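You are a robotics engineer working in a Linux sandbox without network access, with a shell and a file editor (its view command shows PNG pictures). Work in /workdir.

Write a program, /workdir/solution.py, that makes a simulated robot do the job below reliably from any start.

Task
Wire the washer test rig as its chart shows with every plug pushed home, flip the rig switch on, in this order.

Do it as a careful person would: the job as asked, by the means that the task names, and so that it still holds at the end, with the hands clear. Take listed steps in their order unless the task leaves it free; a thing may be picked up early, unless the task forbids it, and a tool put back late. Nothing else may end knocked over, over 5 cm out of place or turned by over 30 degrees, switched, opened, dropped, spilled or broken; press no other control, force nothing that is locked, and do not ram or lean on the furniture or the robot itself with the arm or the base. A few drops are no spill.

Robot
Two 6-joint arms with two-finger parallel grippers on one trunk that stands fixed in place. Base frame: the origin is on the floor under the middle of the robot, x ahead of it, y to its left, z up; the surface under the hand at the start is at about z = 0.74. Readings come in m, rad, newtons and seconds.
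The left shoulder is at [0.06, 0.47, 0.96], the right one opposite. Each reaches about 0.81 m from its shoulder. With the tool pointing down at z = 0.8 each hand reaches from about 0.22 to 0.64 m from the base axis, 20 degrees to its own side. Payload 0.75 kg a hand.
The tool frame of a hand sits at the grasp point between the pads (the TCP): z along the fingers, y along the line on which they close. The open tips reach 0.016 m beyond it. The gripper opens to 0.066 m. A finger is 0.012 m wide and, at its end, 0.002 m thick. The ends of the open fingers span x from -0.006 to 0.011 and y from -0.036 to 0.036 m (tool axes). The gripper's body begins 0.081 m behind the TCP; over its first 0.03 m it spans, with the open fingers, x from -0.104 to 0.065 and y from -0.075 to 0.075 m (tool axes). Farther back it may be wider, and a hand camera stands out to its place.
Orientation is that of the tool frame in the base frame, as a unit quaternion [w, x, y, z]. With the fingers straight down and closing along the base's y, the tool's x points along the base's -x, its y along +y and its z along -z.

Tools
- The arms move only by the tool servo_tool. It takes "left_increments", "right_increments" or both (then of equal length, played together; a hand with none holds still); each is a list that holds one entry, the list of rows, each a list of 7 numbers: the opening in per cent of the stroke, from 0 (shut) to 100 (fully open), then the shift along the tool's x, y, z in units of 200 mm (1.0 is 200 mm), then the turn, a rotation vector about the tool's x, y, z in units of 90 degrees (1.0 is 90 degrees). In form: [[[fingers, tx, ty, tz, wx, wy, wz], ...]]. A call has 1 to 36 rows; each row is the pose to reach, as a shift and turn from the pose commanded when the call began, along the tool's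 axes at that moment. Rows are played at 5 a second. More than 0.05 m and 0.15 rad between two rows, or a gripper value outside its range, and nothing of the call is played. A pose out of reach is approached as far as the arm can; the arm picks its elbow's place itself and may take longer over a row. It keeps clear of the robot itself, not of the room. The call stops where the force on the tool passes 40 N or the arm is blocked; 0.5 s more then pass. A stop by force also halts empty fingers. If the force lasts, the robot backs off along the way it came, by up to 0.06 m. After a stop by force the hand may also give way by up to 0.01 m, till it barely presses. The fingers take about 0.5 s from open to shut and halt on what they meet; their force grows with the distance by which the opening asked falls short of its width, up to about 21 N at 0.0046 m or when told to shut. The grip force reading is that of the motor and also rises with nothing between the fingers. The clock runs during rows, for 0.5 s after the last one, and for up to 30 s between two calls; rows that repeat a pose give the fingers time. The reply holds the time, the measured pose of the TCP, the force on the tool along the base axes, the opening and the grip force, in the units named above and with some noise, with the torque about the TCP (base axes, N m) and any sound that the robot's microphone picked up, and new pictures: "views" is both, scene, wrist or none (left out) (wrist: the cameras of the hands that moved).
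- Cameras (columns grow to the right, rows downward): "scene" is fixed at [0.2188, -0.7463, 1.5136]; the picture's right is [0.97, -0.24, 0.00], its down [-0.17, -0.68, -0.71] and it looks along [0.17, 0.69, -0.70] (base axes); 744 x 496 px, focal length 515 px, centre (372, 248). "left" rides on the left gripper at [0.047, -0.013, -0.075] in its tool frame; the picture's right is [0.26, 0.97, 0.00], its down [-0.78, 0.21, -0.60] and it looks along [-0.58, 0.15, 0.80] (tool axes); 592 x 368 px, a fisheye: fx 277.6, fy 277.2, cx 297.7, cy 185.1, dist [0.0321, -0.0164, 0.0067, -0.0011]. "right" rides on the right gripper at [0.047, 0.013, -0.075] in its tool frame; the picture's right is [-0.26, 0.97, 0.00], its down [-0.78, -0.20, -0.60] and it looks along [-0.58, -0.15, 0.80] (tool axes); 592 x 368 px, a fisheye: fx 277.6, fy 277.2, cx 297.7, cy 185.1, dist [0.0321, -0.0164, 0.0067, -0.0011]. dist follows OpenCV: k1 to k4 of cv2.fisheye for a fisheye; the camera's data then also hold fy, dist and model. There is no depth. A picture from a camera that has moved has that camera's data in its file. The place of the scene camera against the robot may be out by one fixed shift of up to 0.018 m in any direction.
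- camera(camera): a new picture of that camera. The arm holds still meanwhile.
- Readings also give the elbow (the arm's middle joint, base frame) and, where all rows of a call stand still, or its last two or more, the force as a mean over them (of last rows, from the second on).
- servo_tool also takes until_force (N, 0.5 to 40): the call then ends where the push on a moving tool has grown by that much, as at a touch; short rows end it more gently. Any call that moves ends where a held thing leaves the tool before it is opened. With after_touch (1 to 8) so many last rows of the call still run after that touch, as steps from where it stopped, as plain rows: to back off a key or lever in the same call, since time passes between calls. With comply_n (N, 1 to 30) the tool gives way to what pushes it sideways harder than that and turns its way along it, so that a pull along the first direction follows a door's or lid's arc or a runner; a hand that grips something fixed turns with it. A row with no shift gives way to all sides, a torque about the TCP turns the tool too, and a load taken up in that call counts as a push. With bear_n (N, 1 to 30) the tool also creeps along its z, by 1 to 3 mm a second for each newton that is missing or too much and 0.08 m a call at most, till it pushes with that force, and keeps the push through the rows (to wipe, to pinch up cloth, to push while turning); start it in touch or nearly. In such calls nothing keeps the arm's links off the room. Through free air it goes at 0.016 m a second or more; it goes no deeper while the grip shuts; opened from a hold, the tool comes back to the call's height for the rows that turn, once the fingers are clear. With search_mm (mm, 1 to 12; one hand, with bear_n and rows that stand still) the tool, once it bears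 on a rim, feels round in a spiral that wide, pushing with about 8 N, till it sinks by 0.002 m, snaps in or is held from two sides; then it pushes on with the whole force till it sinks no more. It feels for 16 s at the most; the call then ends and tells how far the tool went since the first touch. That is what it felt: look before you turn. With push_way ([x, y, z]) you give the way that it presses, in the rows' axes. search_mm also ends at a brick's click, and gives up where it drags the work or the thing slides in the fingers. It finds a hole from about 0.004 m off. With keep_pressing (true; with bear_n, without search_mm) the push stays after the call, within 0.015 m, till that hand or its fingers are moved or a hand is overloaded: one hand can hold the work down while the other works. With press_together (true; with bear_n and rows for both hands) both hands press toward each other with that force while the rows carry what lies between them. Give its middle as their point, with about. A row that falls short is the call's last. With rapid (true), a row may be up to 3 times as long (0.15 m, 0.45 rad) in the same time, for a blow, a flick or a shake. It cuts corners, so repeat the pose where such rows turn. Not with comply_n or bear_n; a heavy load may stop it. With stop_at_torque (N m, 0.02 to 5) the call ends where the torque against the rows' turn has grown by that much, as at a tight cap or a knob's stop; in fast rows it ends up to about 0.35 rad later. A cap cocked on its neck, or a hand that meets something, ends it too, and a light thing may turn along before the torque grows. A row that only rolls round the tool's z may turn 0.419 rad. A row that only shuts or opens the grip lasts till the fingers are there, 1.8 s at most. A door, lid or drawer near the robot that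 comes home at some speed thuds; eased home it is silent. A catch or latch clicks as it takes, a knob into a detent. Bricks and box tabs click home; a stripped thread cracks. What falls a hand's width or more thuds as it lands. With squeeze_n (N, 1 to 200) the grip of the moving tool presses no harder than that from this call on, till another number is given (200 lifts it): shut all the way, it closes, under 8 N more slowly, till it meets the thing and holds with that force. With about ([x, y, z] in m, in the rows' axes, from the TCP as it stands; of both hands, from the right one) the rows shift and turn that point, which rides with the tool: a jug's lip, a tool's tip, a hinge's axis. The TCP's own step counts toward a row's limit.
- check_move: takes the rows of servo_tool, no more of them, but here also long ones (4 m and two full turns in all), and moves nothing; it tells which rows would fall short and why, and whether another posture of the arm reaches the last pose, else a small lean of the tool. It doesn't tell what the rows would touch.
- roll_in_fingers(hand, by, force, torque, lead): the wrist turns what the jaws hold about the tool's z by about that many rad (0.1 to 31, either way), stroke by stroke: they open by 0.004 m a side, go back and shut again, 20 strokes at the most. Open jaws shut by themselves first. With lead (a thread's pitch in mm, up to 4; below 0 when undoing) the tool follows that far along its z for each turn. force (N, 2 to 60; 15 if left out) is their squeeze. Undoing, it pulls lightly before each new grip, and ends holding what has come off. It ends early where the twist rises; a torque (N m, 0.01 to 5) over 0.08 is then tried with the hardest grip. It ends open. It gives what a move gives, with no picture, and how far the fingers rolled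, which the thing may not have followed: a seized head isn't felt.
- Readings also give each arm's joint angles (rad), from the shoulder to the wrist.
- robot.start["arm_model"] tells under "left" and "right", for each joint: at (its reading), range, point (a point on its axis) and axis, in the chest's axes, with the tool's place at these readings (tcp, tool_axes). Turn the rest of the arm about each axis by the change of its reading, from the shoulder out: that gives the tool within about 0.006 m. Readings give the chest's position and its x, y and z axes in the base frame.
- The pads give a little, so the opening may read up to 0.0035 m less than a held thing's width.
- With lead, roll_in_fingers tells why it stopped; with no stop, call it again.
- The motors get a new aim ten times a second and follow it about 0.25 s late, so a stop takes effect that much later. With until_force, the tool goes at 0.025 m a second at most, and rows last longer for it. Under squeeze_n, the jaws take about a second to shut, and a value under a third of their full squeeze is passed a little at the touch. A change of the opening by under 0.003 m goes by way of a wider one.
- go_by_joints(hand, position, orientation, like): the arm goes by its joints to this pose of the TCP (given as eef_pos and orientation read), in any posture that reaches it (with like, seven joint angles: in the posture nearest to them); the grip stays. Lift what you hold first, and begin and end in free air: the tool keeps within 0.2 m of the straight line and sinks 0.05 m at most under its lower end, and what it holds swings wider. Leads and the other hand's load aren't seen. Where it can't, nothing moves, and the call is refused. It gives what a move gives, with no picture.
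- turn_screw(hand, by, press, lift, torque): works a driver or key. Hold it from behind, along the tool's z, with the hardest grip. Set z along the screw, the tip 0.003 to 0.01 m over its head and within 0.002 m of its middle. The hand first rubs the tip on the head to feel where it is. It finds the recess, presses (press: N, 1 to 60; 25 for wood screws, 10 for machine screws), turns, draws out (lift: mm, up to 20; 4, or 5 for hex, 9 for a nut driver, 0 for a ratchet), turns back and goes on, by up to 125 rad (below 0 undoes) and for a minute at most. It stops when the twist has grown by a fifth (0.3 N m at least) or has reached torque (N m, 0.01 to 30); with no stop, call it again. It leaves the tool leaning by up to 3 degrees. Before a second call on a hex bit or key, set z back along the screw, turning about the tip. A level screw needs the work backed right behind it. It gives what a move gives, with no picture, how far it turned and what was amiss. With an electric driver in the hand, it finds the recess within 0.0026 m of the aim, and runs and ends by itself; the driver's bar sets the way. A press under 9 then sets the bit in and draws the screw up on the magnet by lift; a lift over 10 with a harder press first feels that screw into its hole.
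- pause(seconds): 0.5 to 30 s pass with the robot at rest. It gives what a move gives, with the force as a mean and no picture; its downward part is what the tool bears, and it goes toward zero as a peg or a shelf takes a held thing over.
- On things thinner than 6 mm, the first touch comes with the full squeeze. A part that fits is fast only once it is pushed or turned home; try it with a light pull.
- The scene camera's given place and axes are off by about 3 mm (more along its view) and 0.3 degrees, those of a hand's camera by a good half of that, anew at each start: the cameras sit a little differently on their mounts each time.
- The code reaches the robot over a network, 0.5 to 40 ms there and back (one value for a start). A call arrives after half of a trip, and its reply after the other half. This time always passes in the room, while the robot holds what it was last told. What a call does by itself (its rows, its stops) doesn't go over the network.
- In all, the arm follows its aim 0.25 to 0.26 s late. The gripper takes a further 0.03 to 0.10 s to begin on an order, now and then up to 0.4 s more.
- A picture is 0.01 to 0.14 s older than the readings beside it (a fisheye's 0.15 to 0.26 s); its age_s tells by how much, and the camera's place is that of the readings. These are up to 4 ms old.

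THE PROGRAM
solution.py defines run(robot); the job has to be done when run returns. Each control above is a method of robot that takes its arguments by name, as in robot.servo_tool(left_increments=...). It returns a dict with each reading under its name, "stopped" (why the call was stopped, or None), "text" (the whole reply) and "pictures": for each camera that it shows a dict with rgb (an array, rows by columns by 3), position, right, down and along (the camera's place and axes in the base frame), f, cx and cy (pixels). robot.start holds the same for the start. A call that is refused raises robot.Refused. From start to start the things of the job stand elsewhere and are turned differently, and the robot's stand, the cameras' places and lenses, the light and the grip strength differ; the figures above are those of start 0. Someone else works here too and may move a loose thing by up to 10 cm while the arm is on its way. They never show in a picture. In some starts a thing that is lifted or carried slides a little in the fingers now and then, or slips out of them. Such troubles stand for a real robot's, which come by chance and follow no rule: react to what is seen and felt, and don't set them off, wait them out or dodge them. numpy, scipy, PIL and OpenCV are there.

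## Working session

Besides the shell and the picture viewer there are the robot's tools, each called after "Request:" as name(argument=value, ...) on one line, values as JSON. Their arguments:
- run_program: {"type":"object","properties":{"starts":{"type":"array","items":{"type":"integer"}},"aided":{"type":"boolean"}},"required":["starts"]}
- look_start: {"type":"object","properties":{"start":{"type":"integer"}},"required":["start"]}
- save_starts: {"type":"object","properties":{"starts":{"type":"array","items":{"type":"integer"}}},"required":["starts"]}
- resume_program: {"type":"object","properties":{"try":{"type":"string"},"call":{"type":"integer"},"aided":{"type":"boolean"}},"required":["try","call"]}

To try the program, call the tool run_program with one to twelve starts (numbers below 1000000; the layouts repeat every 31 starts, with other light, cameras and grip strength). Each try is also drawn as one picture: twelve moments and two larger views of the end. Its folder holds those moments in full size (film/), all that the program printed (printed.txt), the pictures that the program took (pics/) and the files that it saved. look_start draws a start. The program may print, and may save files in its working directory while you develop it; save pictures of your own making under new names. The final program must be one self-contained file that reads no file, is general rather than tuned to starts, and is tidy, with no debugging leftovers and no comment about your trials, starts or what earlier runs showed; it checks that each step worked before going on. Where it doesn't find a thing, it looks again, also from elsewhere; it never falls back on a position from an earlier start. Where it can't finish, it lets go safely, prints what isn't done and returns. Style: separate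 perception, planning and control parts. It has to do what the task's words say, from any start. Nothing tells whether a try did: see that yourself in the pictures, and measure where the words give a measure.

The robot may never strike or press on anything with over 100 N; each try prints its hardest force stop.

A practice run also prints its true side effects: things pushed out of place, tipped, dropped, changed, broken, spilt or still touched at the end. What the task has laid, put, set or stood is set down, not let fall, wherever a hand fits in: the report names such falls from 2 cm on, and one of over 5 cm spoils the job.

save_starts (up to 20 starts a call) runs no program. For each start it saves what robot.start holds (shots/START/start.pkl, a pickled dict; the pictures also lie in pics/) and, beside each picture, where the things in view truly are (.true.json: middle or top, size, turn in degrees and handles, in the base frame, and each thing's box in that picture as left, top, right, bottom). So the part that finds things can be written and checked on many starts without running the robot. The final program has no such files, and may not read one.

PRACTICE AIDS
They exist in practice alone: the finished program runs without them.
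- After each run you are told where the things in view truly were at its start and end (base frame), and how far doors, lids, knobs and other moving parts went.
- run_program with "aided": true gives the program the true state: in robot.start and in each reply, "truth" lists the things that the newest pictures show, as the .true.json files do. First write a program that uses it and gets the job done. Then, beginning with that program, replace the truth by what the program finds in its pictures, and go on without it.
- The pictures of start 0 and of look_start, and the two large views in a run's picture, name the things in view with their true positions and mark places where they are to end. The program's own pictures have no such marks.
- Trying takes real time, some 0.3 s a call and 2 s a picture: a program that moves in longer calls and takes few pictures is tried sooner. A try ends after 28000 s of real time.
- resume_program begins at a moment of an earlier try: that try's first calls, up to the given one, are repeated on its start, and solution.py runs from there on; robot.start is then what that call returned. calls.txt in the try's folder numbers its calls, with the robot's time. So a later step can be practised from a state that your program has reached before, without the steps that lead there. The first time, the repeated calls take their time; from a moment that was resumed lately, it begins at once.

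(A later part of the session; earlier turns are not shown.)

View /workdir/v/a.png

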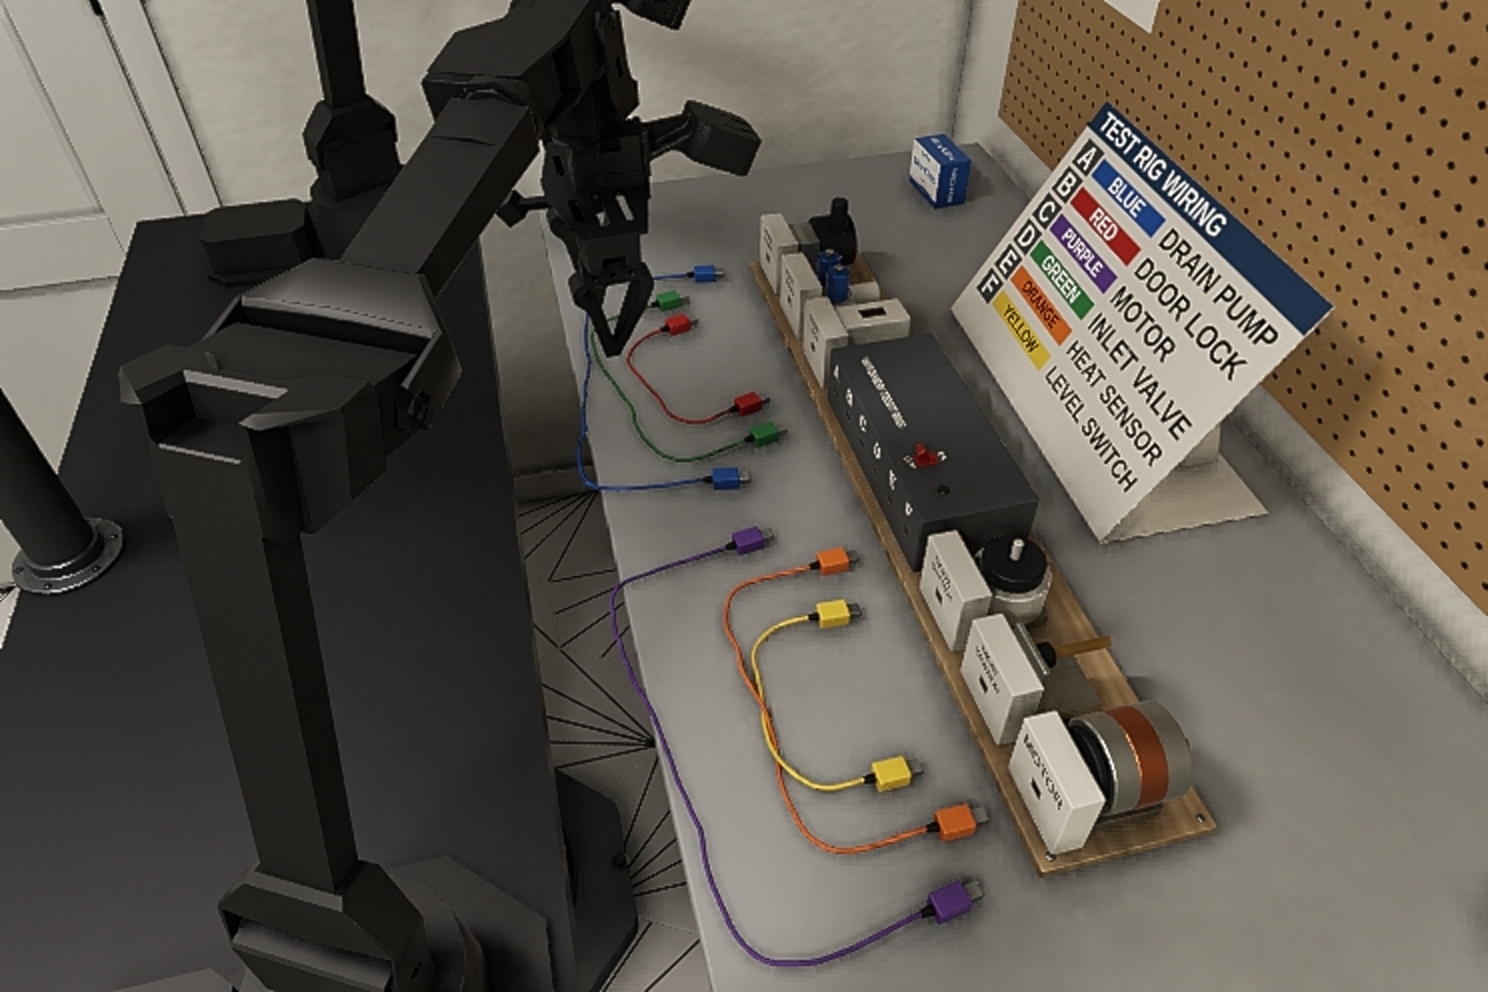

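View /workdir/v/b.png

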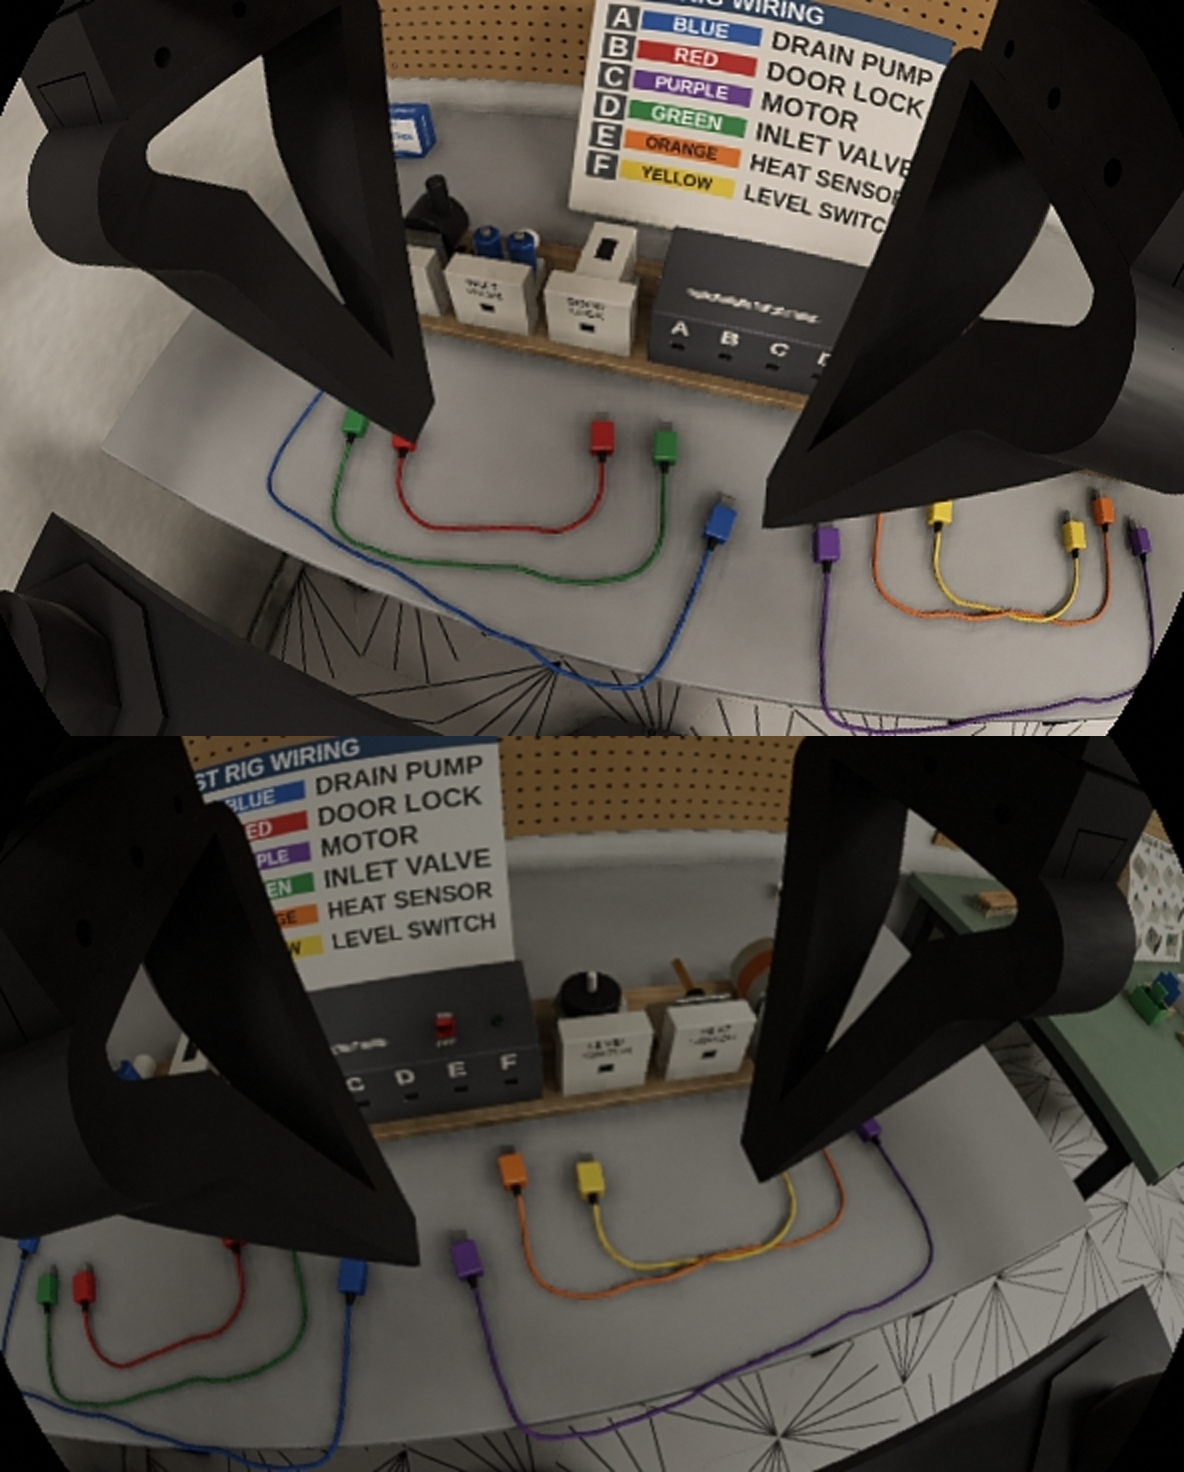

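View /workdir/v/c.png

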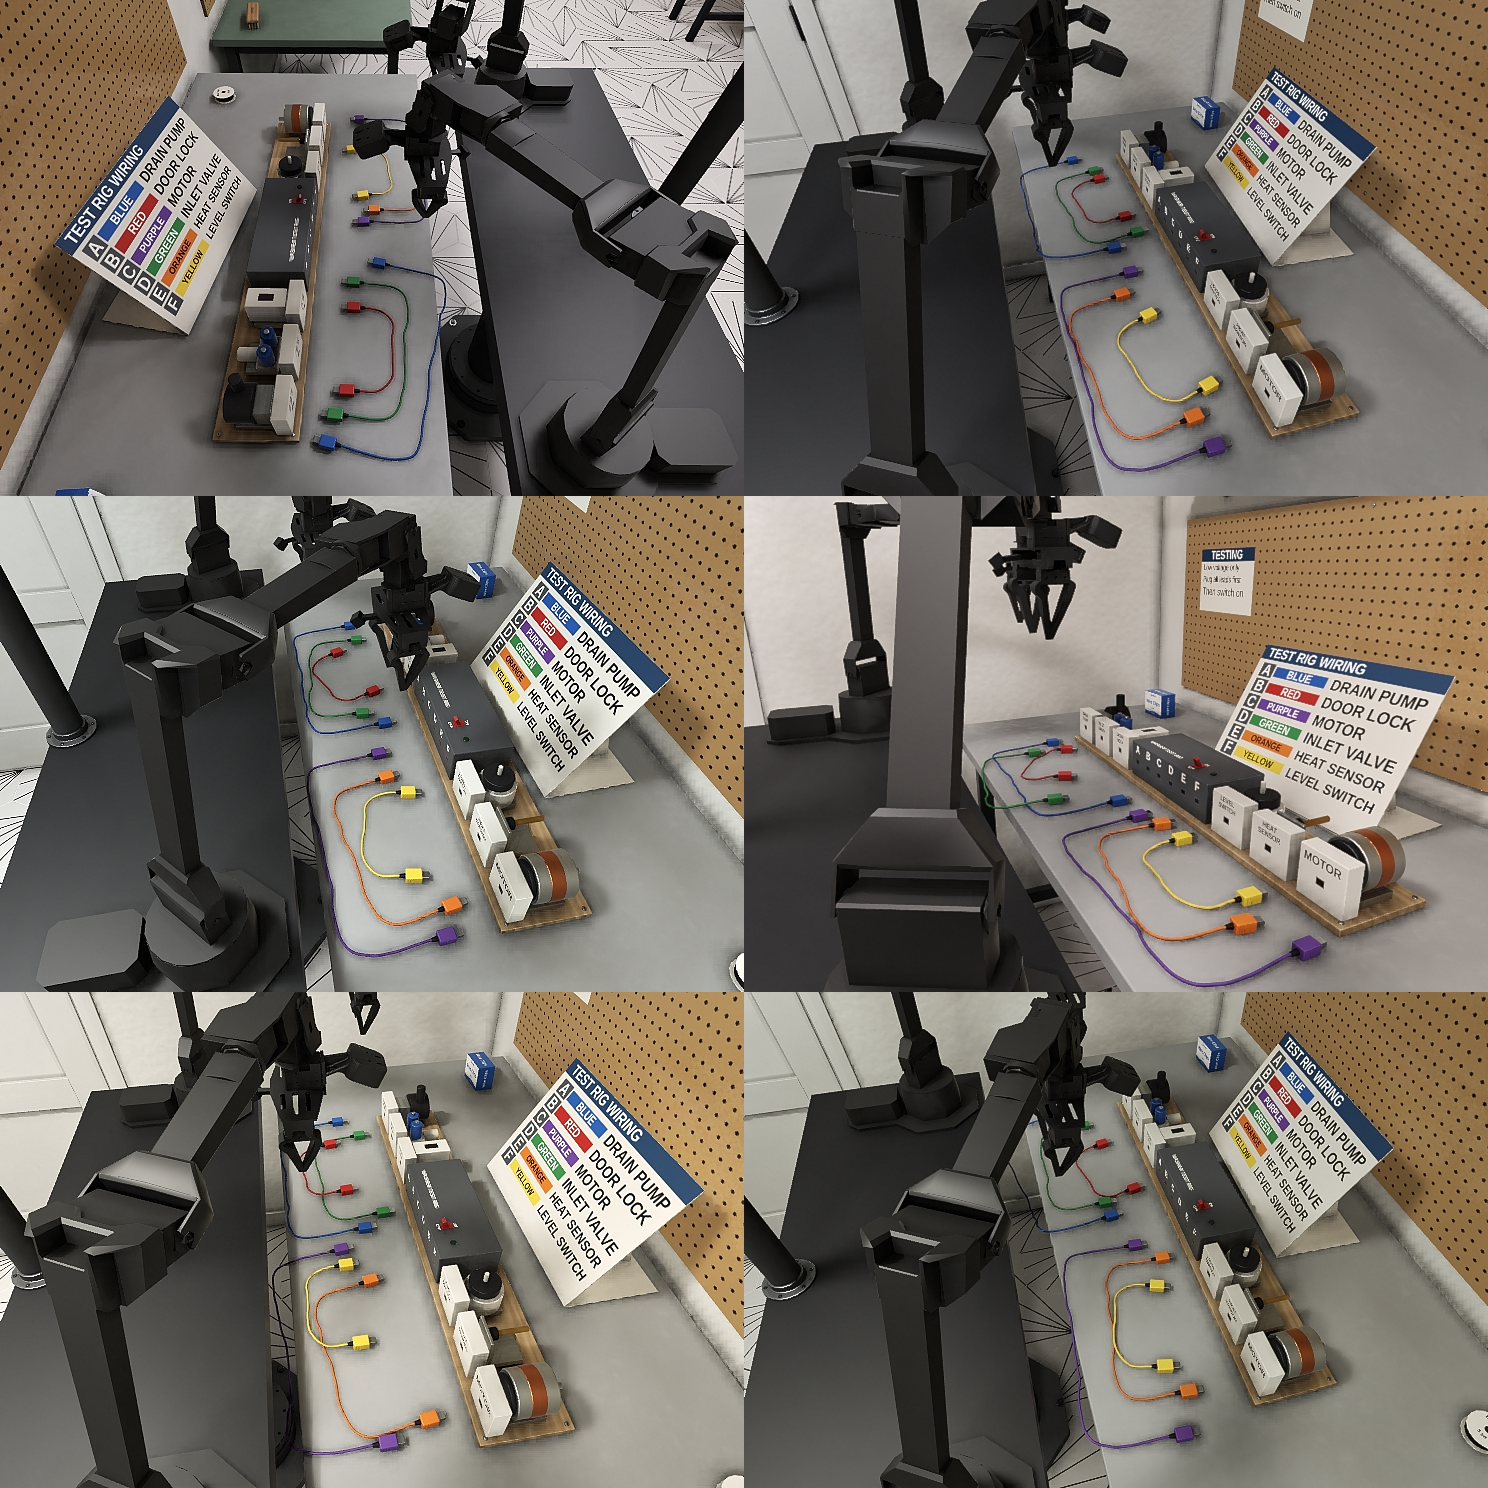

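```bash
cd /workdir && python3 -c "
import cv2,numpy as np
for k,rng in enumerate([range(7,19),range(19,31)]):
    ims=[cv2.resize(cv2.imread(f'shots/{i}/pics/000_scene.png'),None,fx=.8,fy=.8,interpolation=cv2.INTER_AREA) for i in rng]
    for im,i in zip(ims,rng): cv2.putText(im,str(i),(5,25),0,1,(0,0,255),2)
    cv2.imwrite(f'v/c{k}.png',np.vstack([np.hstack(ims[i:i+3]) for i in (0,3,6,9)]))
"
python3 -c "
import json,pickle,numpy as np
for i in range(31):
    s=pickle.load(open(f'/workdir/shots/{i}/start.pkl','rb'))
    T={}
    for c in ('scene','left','right'):
        for t in json.load(open(f'/workdir/shots/{i}/pics/000_{c}.true.json'))['things']:
            T[(t['name'],tuple(t['centre']))]=t
    print(i,s['left_eef_pos'],s['right_eef_pos'],s['chest position'],s['pictures']['scene']['position'],s['pictures']['scene']['f'],s['pictures']['left']['f'],s['pictures']['right']['f'],s['pictures']['left']['rgb'].shape)
    print('   ',' '.join(f\"{t['name'][:2]}({t['centre'][0]:.2f},{t['centre'][1]:.2f},{t['centre'][2]:.3f},{t['yaw']+90:.0f}{'' if t['tilt']==90 else ' T'+str(t['tilt'])})\" for t in sorted(T.values(),key=lambda t:-t['centre'][1]) if 'plug' in t['name']), [t['name'] for t in T.values() if 'plug' not in t['name'] and 'lead' not in t['name']])
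"
```

```text
0 [0.2701, 0.1068, 1.1049] [0.271, -0.1036, 1.0821] [0.0001, 0.0, 0.9599] [ 0.2188 -0.7463  1.5136] 515.3 277.6 277.6 (368, 592, 3)
    bl(0.46,0.44,0.748,-10) gr(0.40,0.39,0.748,10) re(0.41,0.33,0.748,15) re(0.45,0.16,0.748,15) gr(0.46,0.10,0.748,10) bl(0.40,0.04,0.748,-10) or(0.47,-0.10,0.748,2) ye(0.45,-0.16,0.748,-4) ye(0.45,-0.34,0.748,0) or(0.48,-0.39,0.748,-1) []
1 [0.3218, 0.1491, 1.0541] [0.2761, -0.0884, 1.0835] [-0.0001, -0.0001, 0.9601] [0.4005 0.6945 1.6102] 476.2 277.6 277.6 (368, 592, 3)
    bl(0.48,0.45,0.748,-13) gr(0.47,0.40,0.748,-5) re(0.45,0.35,0.748,-2) re(0.44,0.17,0.748,-2) gr(0.45,0.11,0.748,-5) bl(0.39,0.06,0.748,-13) or(0.40,-0.11,0.748,4) ye(0.43,-0.16,0.748,11) ye(0.47,-0.33,0.748,11) or(0.42,-0.40,0.748,4) []
2 [0.3105, 0.1714, 1.0848] [0.283, -0.0646, 1.0952] [-0.0001, 0.0, 0.96] [ 0.193  -0.7137  1.4385] 501.6 277.6 277.6 (368, 592, 3)
    bl(0.41,0.50,0.748,6) gr(0.45,0.43,0.748,6) re(0.45,0.38,0.748,6) re(0.47,0.21,0.748,6) gr(0.48,0.14,0.748,6) bl(0.42,0.10,0.748,0) or(0.40,-0.04,0.748,7) ye(0.43,-0.11,0.748,15) ye(0.47,-0.28,0.748,15) or(0.43,-0.33,0.748,7) []
3 [0.2792, 0.079, 1.0529] [0.3641, -0.2057, 1.0534] [0.0, -0.0001, 0.96] [ 0.2183 -0.7994  1.5136] 516.4 277.6 277.6 (368, 592, 3)
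    bl(0.39,0.40,0.748,2) gr(0.40,0.33,0.748,-7) re(0.34,0.28,0.748,20) re(0.40,0.12,0.748,20) gr(0.36,0.04,0.748,-6) bl(0.40,0.00,0.748,2) or(0.37,-0.15,0.748,9) ye(0.41,-0.20,0.748,-11) ye(0.37,-0.37,0.748,-11) or(0.42,-0.44,0.748,9) []
4 [0.3415, 0.2417, 1.078] [0.2817, -0.0694, 1.094] [0.0001, -0.0001, 0.9602] [ 0.0434 -0.8042  1.1638] 556.3 277.6 277.6 (368, 592, 3)
    bl(0.46,0.48,0.748,-1) gr(0.40,0.42,0.748,-7) re(0.47,0.41,0.748,-21) re(0.41,0.24,0.748,-21) gr(0.35,0.13,0.748,-9) bl(0.46,0.08,0.748,-1) or(0.48,-0.04,0.748,-9) ye(0.48,-0.11,0.748,-2) ye(0.48,-0.29,0.748,-2) or(0.43,-0.33,0.748,-9) []
5 [0.4182, 0.3483, 1.0765] [0.2792, -0.0782, 1.0884] [-0.0001, -0.0002, 0.96] [ 0.2791 -0.6574  1.5131] 503.6 277.6 277.6 (368, 592, 3)
    bl(0.37,0.49,0.748,1) gr(0.42,0.42,0.748,2) re(0.34,0.39,0.748,6) re(0.36,0.21,0.748,6 T88) gr(0.43,0.13,0.748,2) bl(0.38,0.09,0.748,1) ye(0.33,-0.01,0.748,0) or(0.37,-0.05,0.748,9) ye(0.33,-0.19,0.748,0 T88) or(0.41,-0.34,0.748,6) []
6 [0.3642, 0.2536, 1.0783] [0.2819, -0.0709, 1.0822] [-0.0001, -0.0, 0.9599] [ 0.2127 -0.6521  1.5631] 505.2 277.6 277.6 (368, 592, 3)
    bl(0.33,0.48,0.748,11) gr(0.42,0.42,0.748,-3) re(0.45,0.33,0.748,11) re(0.48,0.16,0.748,11) gr(0.40,0.13,0.748,-3) bl(0.41,0.09,0.748,6) or(0.48,-0.06,0.748,-4) ye(0.45,-0.12,0.748,-20) ye(0.41,-0.29,0.748,-13) or(0.43,-0.34,0.748,-6) []
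7 [0.2766, 0.0889, 1.1001] [0.2696, -0.1077, 1.0882] [0.0001, 0.0001, 0.9597] [ 0.2513 -0.6539  1.6598] 553.6 277.6 277.6 (368, 592, 3)
    bl(0.41,0.38,0.748,-3) gr(0.36,0.33,0.748,8) re(0.42,0.27,0.748,-7) re(0.40,0.09,0.748,-7) gr(0.40,0.05,0.748,8) bl(0.39,-0.02,0.748,-3) or(0.38,-0.13,0.748,-4) ye(0.39,-0.19,0.748,2) ye(0.40,-0.37,0.748,2) or(0.37,-0.43,0.748,-2) []
8 [0.3216, 0.1491, 1.053] [0.3104, -0.1711, 1.0535] [0.0002, 0.0001, 0.96] [ 0.016  -0.8163  1.9281] 681.4 277.6 277.6 (368, 592, 3)
    bl(0.43,0.37,0.748,-1) gr(0.40,0.32,0.748,2) re(0.42,0.26,0.748,-8) re(0.39,0.09,0.748,-8) gr(0.38,0.04,0.748,0) bl(0.42,-0.03,0.748,-3) or(0.41,-0.12,0.748,3) ye(0.42,-0.21,0.748,-25) ye(0.34,-0.38,0.748,-31) or(0.42,-0.41,0.748,3) []
9 [0.2787, 0.0822, 1.0534] [0.2595, -0.1299, 1.1074] [-0.0, 0.0002, 0.96] [ 0.2042 -0.8498  1.454 ] 507.8 277.6 277.6 (368, 592, 3)
    bl(0.47,0.32,0.748,-1) gr(0.38,0.26,0.748,13 T89) re(0.45,0.23,0.748,10) re(0.48,0.06,0.748,10) gr(0.45,-0.03,0.748,9) bl(0.46,-0.08,0.748,-6) or(0.41,-0.19,0.748,-2) ye(0.45,-0.25,0.748,3) ye(0.46,-0.43,0.748,3) or(0.41,-0.48,0.748,0) []
10 [0.3331, 0.121, 1.053] [0.2866, -0.2081, 1.119] [0.0001, 0.0, 0.9602] [ 0.0809 -0.7972  1.481 ] 548.3 277.6 277.6 (368, 592, 3)
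    bl(0.39,0.35,0.748,7) gr(0.41,0.28,0.748,8) re(0.48,0.27,0.748,-8) re(0.46,0.09,0.748,-8) gr(0.44,-0.01,0.748,8) bl(0.42,-0.05,0.748,3) or(0.35,-0.10,0.748,25) ye(0.37,-0.17,0.748,5 T89) ye(0.37,-0.34,0.749,6 T87) or(0.47,-0.37,0.748,28) []
11 [0.2796, 0.0776, 1.0529] [0.2646, -0.1194, 1.1013] [0.0001, -0.0002, 0.9601] [ 0.2229 -0.8616  1.4268] 504.5 277.6 277.6 (368, 592, 3)
    bl(0.40,0.38,0.748,5) gr(0.30,0.31,0.748,4 T89) re(0.39,0.25,0.748,2) re(0.40,0.07,0.748,2) gr(0.33,0.02,0.748,5) bl(0.43,-0.02,0.748,5) or(0.43,-0.16,0.748,1) ye(0.34,-0.16,0.748,3) ye(0.35,-0.34,0.748,3 T88) or(0.43,-0.45,0.748,1) []
12 [0.371, 0.3032, 1.0545] [0.2887, -0.0296, 1.0726] [0.0, 0.0001, 0.96] [ 0.1136 -0.7605  1.103 ] 546.3 277.6 277.6 (368, 592, 3)
    bl(0.38,0.50,0.748,2) gr(0.47,0.48,0.748,-1) re(0.45,0.39,0.748,-17) re(0.40,0.23,0.748,-13) gr(0.48,0.19,0.748,1) bl(0.37,0.10,0.749,-4) or(0.42,0.03,0.748,3) ye(0.47,-0.03,0.748,0) ye(0.47,-0.21,0.748,0) or(0.44,-0.26,0.748,4) []
13 [0.2992, 0.1906, 1.1239] [0.2842, -0.0583, 1.0522] [0.0, 0.0001, 0.96] [ 0.3405 -0.843   1.1754] 508.2 277.6 277.6 (368, 592, 3)
    bl(0.35,0.48,0.748,5 T89) re(0.48,0.41,0.748,1) gr(0.35,0.41,0.748,8) re(0.48,0.23,0.748,1) gr(0.39,0.12,0.748,8) bl(0.38,0.08,0.749,1) or(0.35,-0.04,0.748,15) ye(0.45,-0.09,0.748,-20) ye(0.39,-0.26,0.748,-20) or(0.42,-0.32,0.748,15) []
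14 [0.2707, 0.1065, 1.1143] [0.2689, -0.1082, 1.0942] [-0.0, -0.0001, 0.96] [0.2464 0.5573 1.6633] 491.0 277.6 277.6 (368, 592, 3)
    bl(0.40,0.38,0.748,-9) gr(0.40,0.33,0.748,-21) re(0.38,0.26,0.748,16) re(0.43,0.09,0.748,16) gr(0.30,0.06,0.748,-24) bl(0.34,-0.01,0.748,-12) or(0.39,-0.13,0.748,-22) ye(0.42,-0.21,0.748,-8) ye(0.39,-0.39,0.748,-8) or(0.30,-0.41,0.748,-22 T89) []
15 [0.3296, 0.1307, 1.0528] [0.3205, -0.1506, 1.0538] [0.0001, 0.0, 0.9599] [-0.5638 -1.4802  2.2706] 681.4 277.6 277.6 (368, 592, 3)
    bl(0.38,0.39,0.748,8) gr(0.39,0.33,0.748,-2) re(0.48,0.28,0.748,-23) re(0.41,0.11,0.748,-23) gr(0.38,0.04,0.748,-2) bl(0.43,-0.01,0.748,3) or(0.40,-0.14,0.748,8) ye(0.38,-0.21,0.748,31) ye(0.47,-0.36,0.748,31) or(0.44,-0.43,0.748,6) []
16 [0.302, 0.1859, 1.0947] [0.3352, -0.115, 1.0533] [0.0001, -0.0, 0.96] [0.2541 0.0587 1.8911] 568.5 277.6 277.6 (368, 592, 3)
    bl(0.45,0.47,0.748,-7) gr(0.42,0.41,0.748,2) re(0.43,0.36,0.748,8) re(0.45,0.19,0.748,8) gr(0.43,0.12,0.748,2) bl(0.40,0.07,0.748,-7) or(0.41,-0.04,0.748,10) ye(0.45,-0.12,0.748,-20) ye(0.39,-0.29,0.748,-19) or(0.46,-0.33,0.748,9) []
17 [0.2694, 0.1082, 1.1044] [0.2776, -0.0838, 1.0751] [0.0, 0.0, 0.96] [0.3128 0.511  1.717 ] 502.4 277.6 277.6 (368, 592, 3)
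    bl(0.40,0.42,0.748,0) gr(0.37,0.36,0.748,10) re(0.46,0.30,0.748,5) re(0.48,0.12,0.748,5) gr(0.42,0.08,0.748,10) bl(0.38,0.02,0.748,-5) or(0.40,-0.10,0.748,13) ye(0.41,-0.15,0.748,-3 T89) ye(0.41,-0.31,0.748,11 T88) or(0.47,-0.38,0.748,11) []
18 [0.3255, 0.1391, 1.053] [0.3139, -0.1646, 1.0835] [-0.0001, -0.0002, 0.9601] [ 0.0745 -0.9194  1.1041] 559.0 277.6 277.6 (368, 592, 3)
    bl(0.40,0.38,0.748,0) gr(0.39,0.33,0.748,0) re(0.37,0.27,0.748,10) re(0.38,0.09,0.748,10) gr(0.37,0.04,0.748,-5) bl(0.40,-0.02,0.748,0) or(0.35,-0.14,0.748,16) ye(0.40,-0.23,0.748,-32) ye(0.33,-0.38,0.748,-23) or(0.43,-0.42,0.748,16) []
19 [0.335, 0.1164, 1.0532] [0.3115, -0.1689, 1.1158] [0.0, -0.0004, 0.9601] [ 0.2436 -0.8233  1.4193] 507.1 277.6 277.6 (368, 592, 3)
    bl(0.31,0.35,0.748,22 T92) gr(0.40,0.34,0.748,-7) re(0.43,0.18,0.748,16) gr(0.37,0.05,0.748,-7) re(0.48,0.00,0.748,16) bl(0.37,-0.05,0.751,6) or(0.43,-0.13,0.748,4) ye(0.46,-0.19,0.748,-19) ye(0.40,-0.36,0.748,-19) or(0.42,-0.42,0.748,4) []
20 [0.3125, 0.1669, 1.0896] [0.276, -0.0891, 1.0529] [-0.0001, 0.0002, 0.96] [0.1295 0.7113 1.528 ] 477.6 277.6 277.6 (368, 592, 3)
    bl(0.38,0.46,0.748,13) gr(0.47,0.43,0.748,-18) re(0.47,0.32,0.748,4) gr(0.38,0.15,0.748,-18) re(0.48,0.14,0.748,4) bl(0.47,0.07,0.748,13) or(0.45,-0.04,0.748,0) ye(0.41,-0.12,0.748,25) ye(0.47,-0.28,0.748,32) or(0.43,-0.33,0.748,-5) []
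21 [0.3545, 0.2217, 1.0537] [0.2728, -0.0989, 1.1016] [-0.0, -0.0001, 0.9599] [ 0.097  -0.754   1.4216] 533.5 277.6 277.6 (368, 592, 3)
    bl(0.36,0.43,0.748,10) gr(0.47,0.37,0.748,0) re(0.38,0.32,0.748,5) re(0.40,0.14,0.748,5 T89) gr(0.47,0.08,0.748,0) bl(0.44,0.04,0.748,11) or(0.43,-0.10,0.748,2) ye(0.44,-0.16,0.748,-10) ye(0.41,-0.34,0.748,-10) or(0.41,-0.39,0.748,-3) []
22 [0.3332, 0.1205, 1.0535] [0.3645, -0.2059, 1.0542] [0.0002, -0.0001, 0.9601] [-0.7662 -1.5748  1.9951] 681.4 277.6 277.6 (368, 592, 3)
    bl(0.33,0.37,0.748,14) gr(0.40,0.32,0.748,0) re(0.46,0.25,0.748,-8) re(0.43,0.07,0.748,-8) gr(0.40,0.03,0.748,0) bl(0.41,-0.02,0.748,7) or(0.42,-0.15,0.748,-10) ye(0.46,-0.20,0.748,-7) ye(0.44,-0.38,0.748,-7) or(0.46,-0.44,0.748,-9) []
23 [0.3795, 0.3249, 1.1065] [0.2899, -0.0127, 1.052] [-0.0001, -0.0, 0.9599] [ 0.2081 -0.6339  1.5044] 510.9 277.6 277.6 (368, 592, 3)
    bl(0.47,0.55,0.748,-1) gr(0.46,0.48,0.748,-4) re(0.47,0.42,0.748,-15) re(0.43,0.24,0.748,-15) gr(0.43,0.19,0.748,-4) bl(0.46,0.15,0.748,-1) or(0.46,0.01,0.748,3) ye(0.39,-0.04,0.748,2) ye(0.40,-0.22,0.748,2) or(0.48,-0.28,0.748,3) []
24 [0.3281, 0.1337, 1.0527] [0.2661, -0.1155, 1.1131] [-0.0002, 0.0, 0.9601] [ 0.2206 -0.0868  1.8814] 561.1 277.6 277.6 (368, 592, 3)
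    bl(0.43,0.37,0.748,-6) re(0.43,0.31,0.748,-21) gr(0.32,0.30,0.748,18) re(0.36,0.14,0.748,-21) gr(0.41,0.02,0.748,18) bl(0.38,-0.03,0.748,-6) or(0.41,-0.15,0.748,-9) ye(0.36,-0.20,0.748,16) ye(0.41,-0.38,0.748,16) or(0.37,-0.43,0.748,-9) []
25 [0.2779, 0.0843, 1.0949] [0.3137, -0.1637, 1.0813] [0.0001, 0.0, 0.96] [ 0.2703 -0.8745  1.4261] 497.9 277.6 277.6 (368, 592, 3)
    bl(0.41,0.38,0.748,2) gr(0.33,0.29,0.748,2 T89) re(0.38,0.23,0.748,13) re(0.42,0.05,0.748,13) gr(0.34,0.01,0.748,2 T89) bl(0.42,-0.02,0.748,2) or(0.35,-0.14,0.748,3) ye(0.38,-0.19,0.748,13) ye(0.42,-0.36,0.748,13) or(0.36,-0.43,0.748,2) []
26 [0.3029, 0.289, 1.1221] [0.2849, -0.0514, 1.0523] [0.0, -0.0001, 0.9601] [-0.9384 -1.2034  2.1036] 681.4 277.6 277.6 (368, 592, 3)
    bl(0.43,0.54,0.748,5) gr(0.40,0.46,0.748,-7) re(0.47,0.45,0.748,-26) re(0.40,0.29,0.748,-26) gr(0.39,0.17,0.748,-8) bl(0.47,0.14,0.748,5) or(0.44,0.01,0.748,8) ye(0.44,-0.05,0.748,-17) ye(0.41,-0.22,0.748,-14) or(0.46,-0.28,0.748,9) []
27 [0.3324, 0.1236, 1.0526] [0.3127, -0.1671, 1.0835] [0.0001, -0.0001, 0.96] [ 0.2491 -0.8329  1.46  ] 484.9 277.6 277.6 (368, 592, 3)
    bl(0.35,0.40,0.748,5) gr(0.38,0.34,0.748,-4) re(0.42,0.27,0.748,-26) re(0.34,0.11,0.748,-26) gr(0.36,0.05,0.748,-4) bl(0.36,-0.00,0.748,-1) or(0.35,-0.14,0.748,2) ye(0.42,-0.21,0.748,-4) ye(0.41,-0.39,0.748,-4) or(0.36,-0.43,0.748,2) []
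28 [0.326, 0.14, 1.0523] [0.2771, -0.086, 1.0525] [0.0, 0.0001, 0.96] [ 0.2344 -0.6636  1.5766] 529.9 277.6 277.6 (368, 592, 3)
    bl(0.37,0.43,0.748,1) gr(0.30,0.37,0.748,7) re(0.38,0.30,0.748,-2) re(0.38,0.12,0.748,-2) gr(0.32,0.08,0.748,5) bl(0.34,0.03,0.748,-7) or(0.34,-0.08,0.748,4) ye(0.39,-0.14,0.748,6) ye(0.41,-0.32,0.748,6) or(0.36,-0.37,0.748,4) []
29 [0.2795, 0.0778, 1.0524] [0.3252, -0.1404, 1.0532] [-0.0001, -0.0001, 0.9599] [ 0.151  -1.0801  1.7013] 681.4 277.6 277.6 (368, 592, 3)
    bl(0.39,0.39,0.748,-4) gr(0.34,0.33,0.748,16) re(0.41,0.28,0.748,4) re(0.42,0.10,0.748,4) gr(0.42,0.05,0.748,16) bl(0.36,-0.01,0.748,-4) or(0.31,-0.16,0.748,18) ye(0.40,-0.21,0.748,-8) ye(0.38,-0.39,0.748,-8) or(0.44,-0.41,0.748,24) []
30 [0.3206, 0.1501, 1.0533] [0.265, -0.119, 1.114] [-0.0, -0.0001, 0.9599] [ 0.0918 -0.7429  1.528 ] 523.3 277.6 277.6 (368, 592, 3)
    bl(0.43,0.39,0.748,-1) gr(0.35,0.32,0.748,10 T89) re(0.41,0.26,0.748,-14) re(0.37,0.09,0.748,-14) gr(0.41,0.04,0.748,8) bl(0.41,-0.01,0.748,-1) or(0.38,-0.14,0.748,2) ye(0.39,-0.20,0.748,-11) ye(0.35,-0.37,0.748,-11) or(0.39,-0.43,0.748,2) []
```

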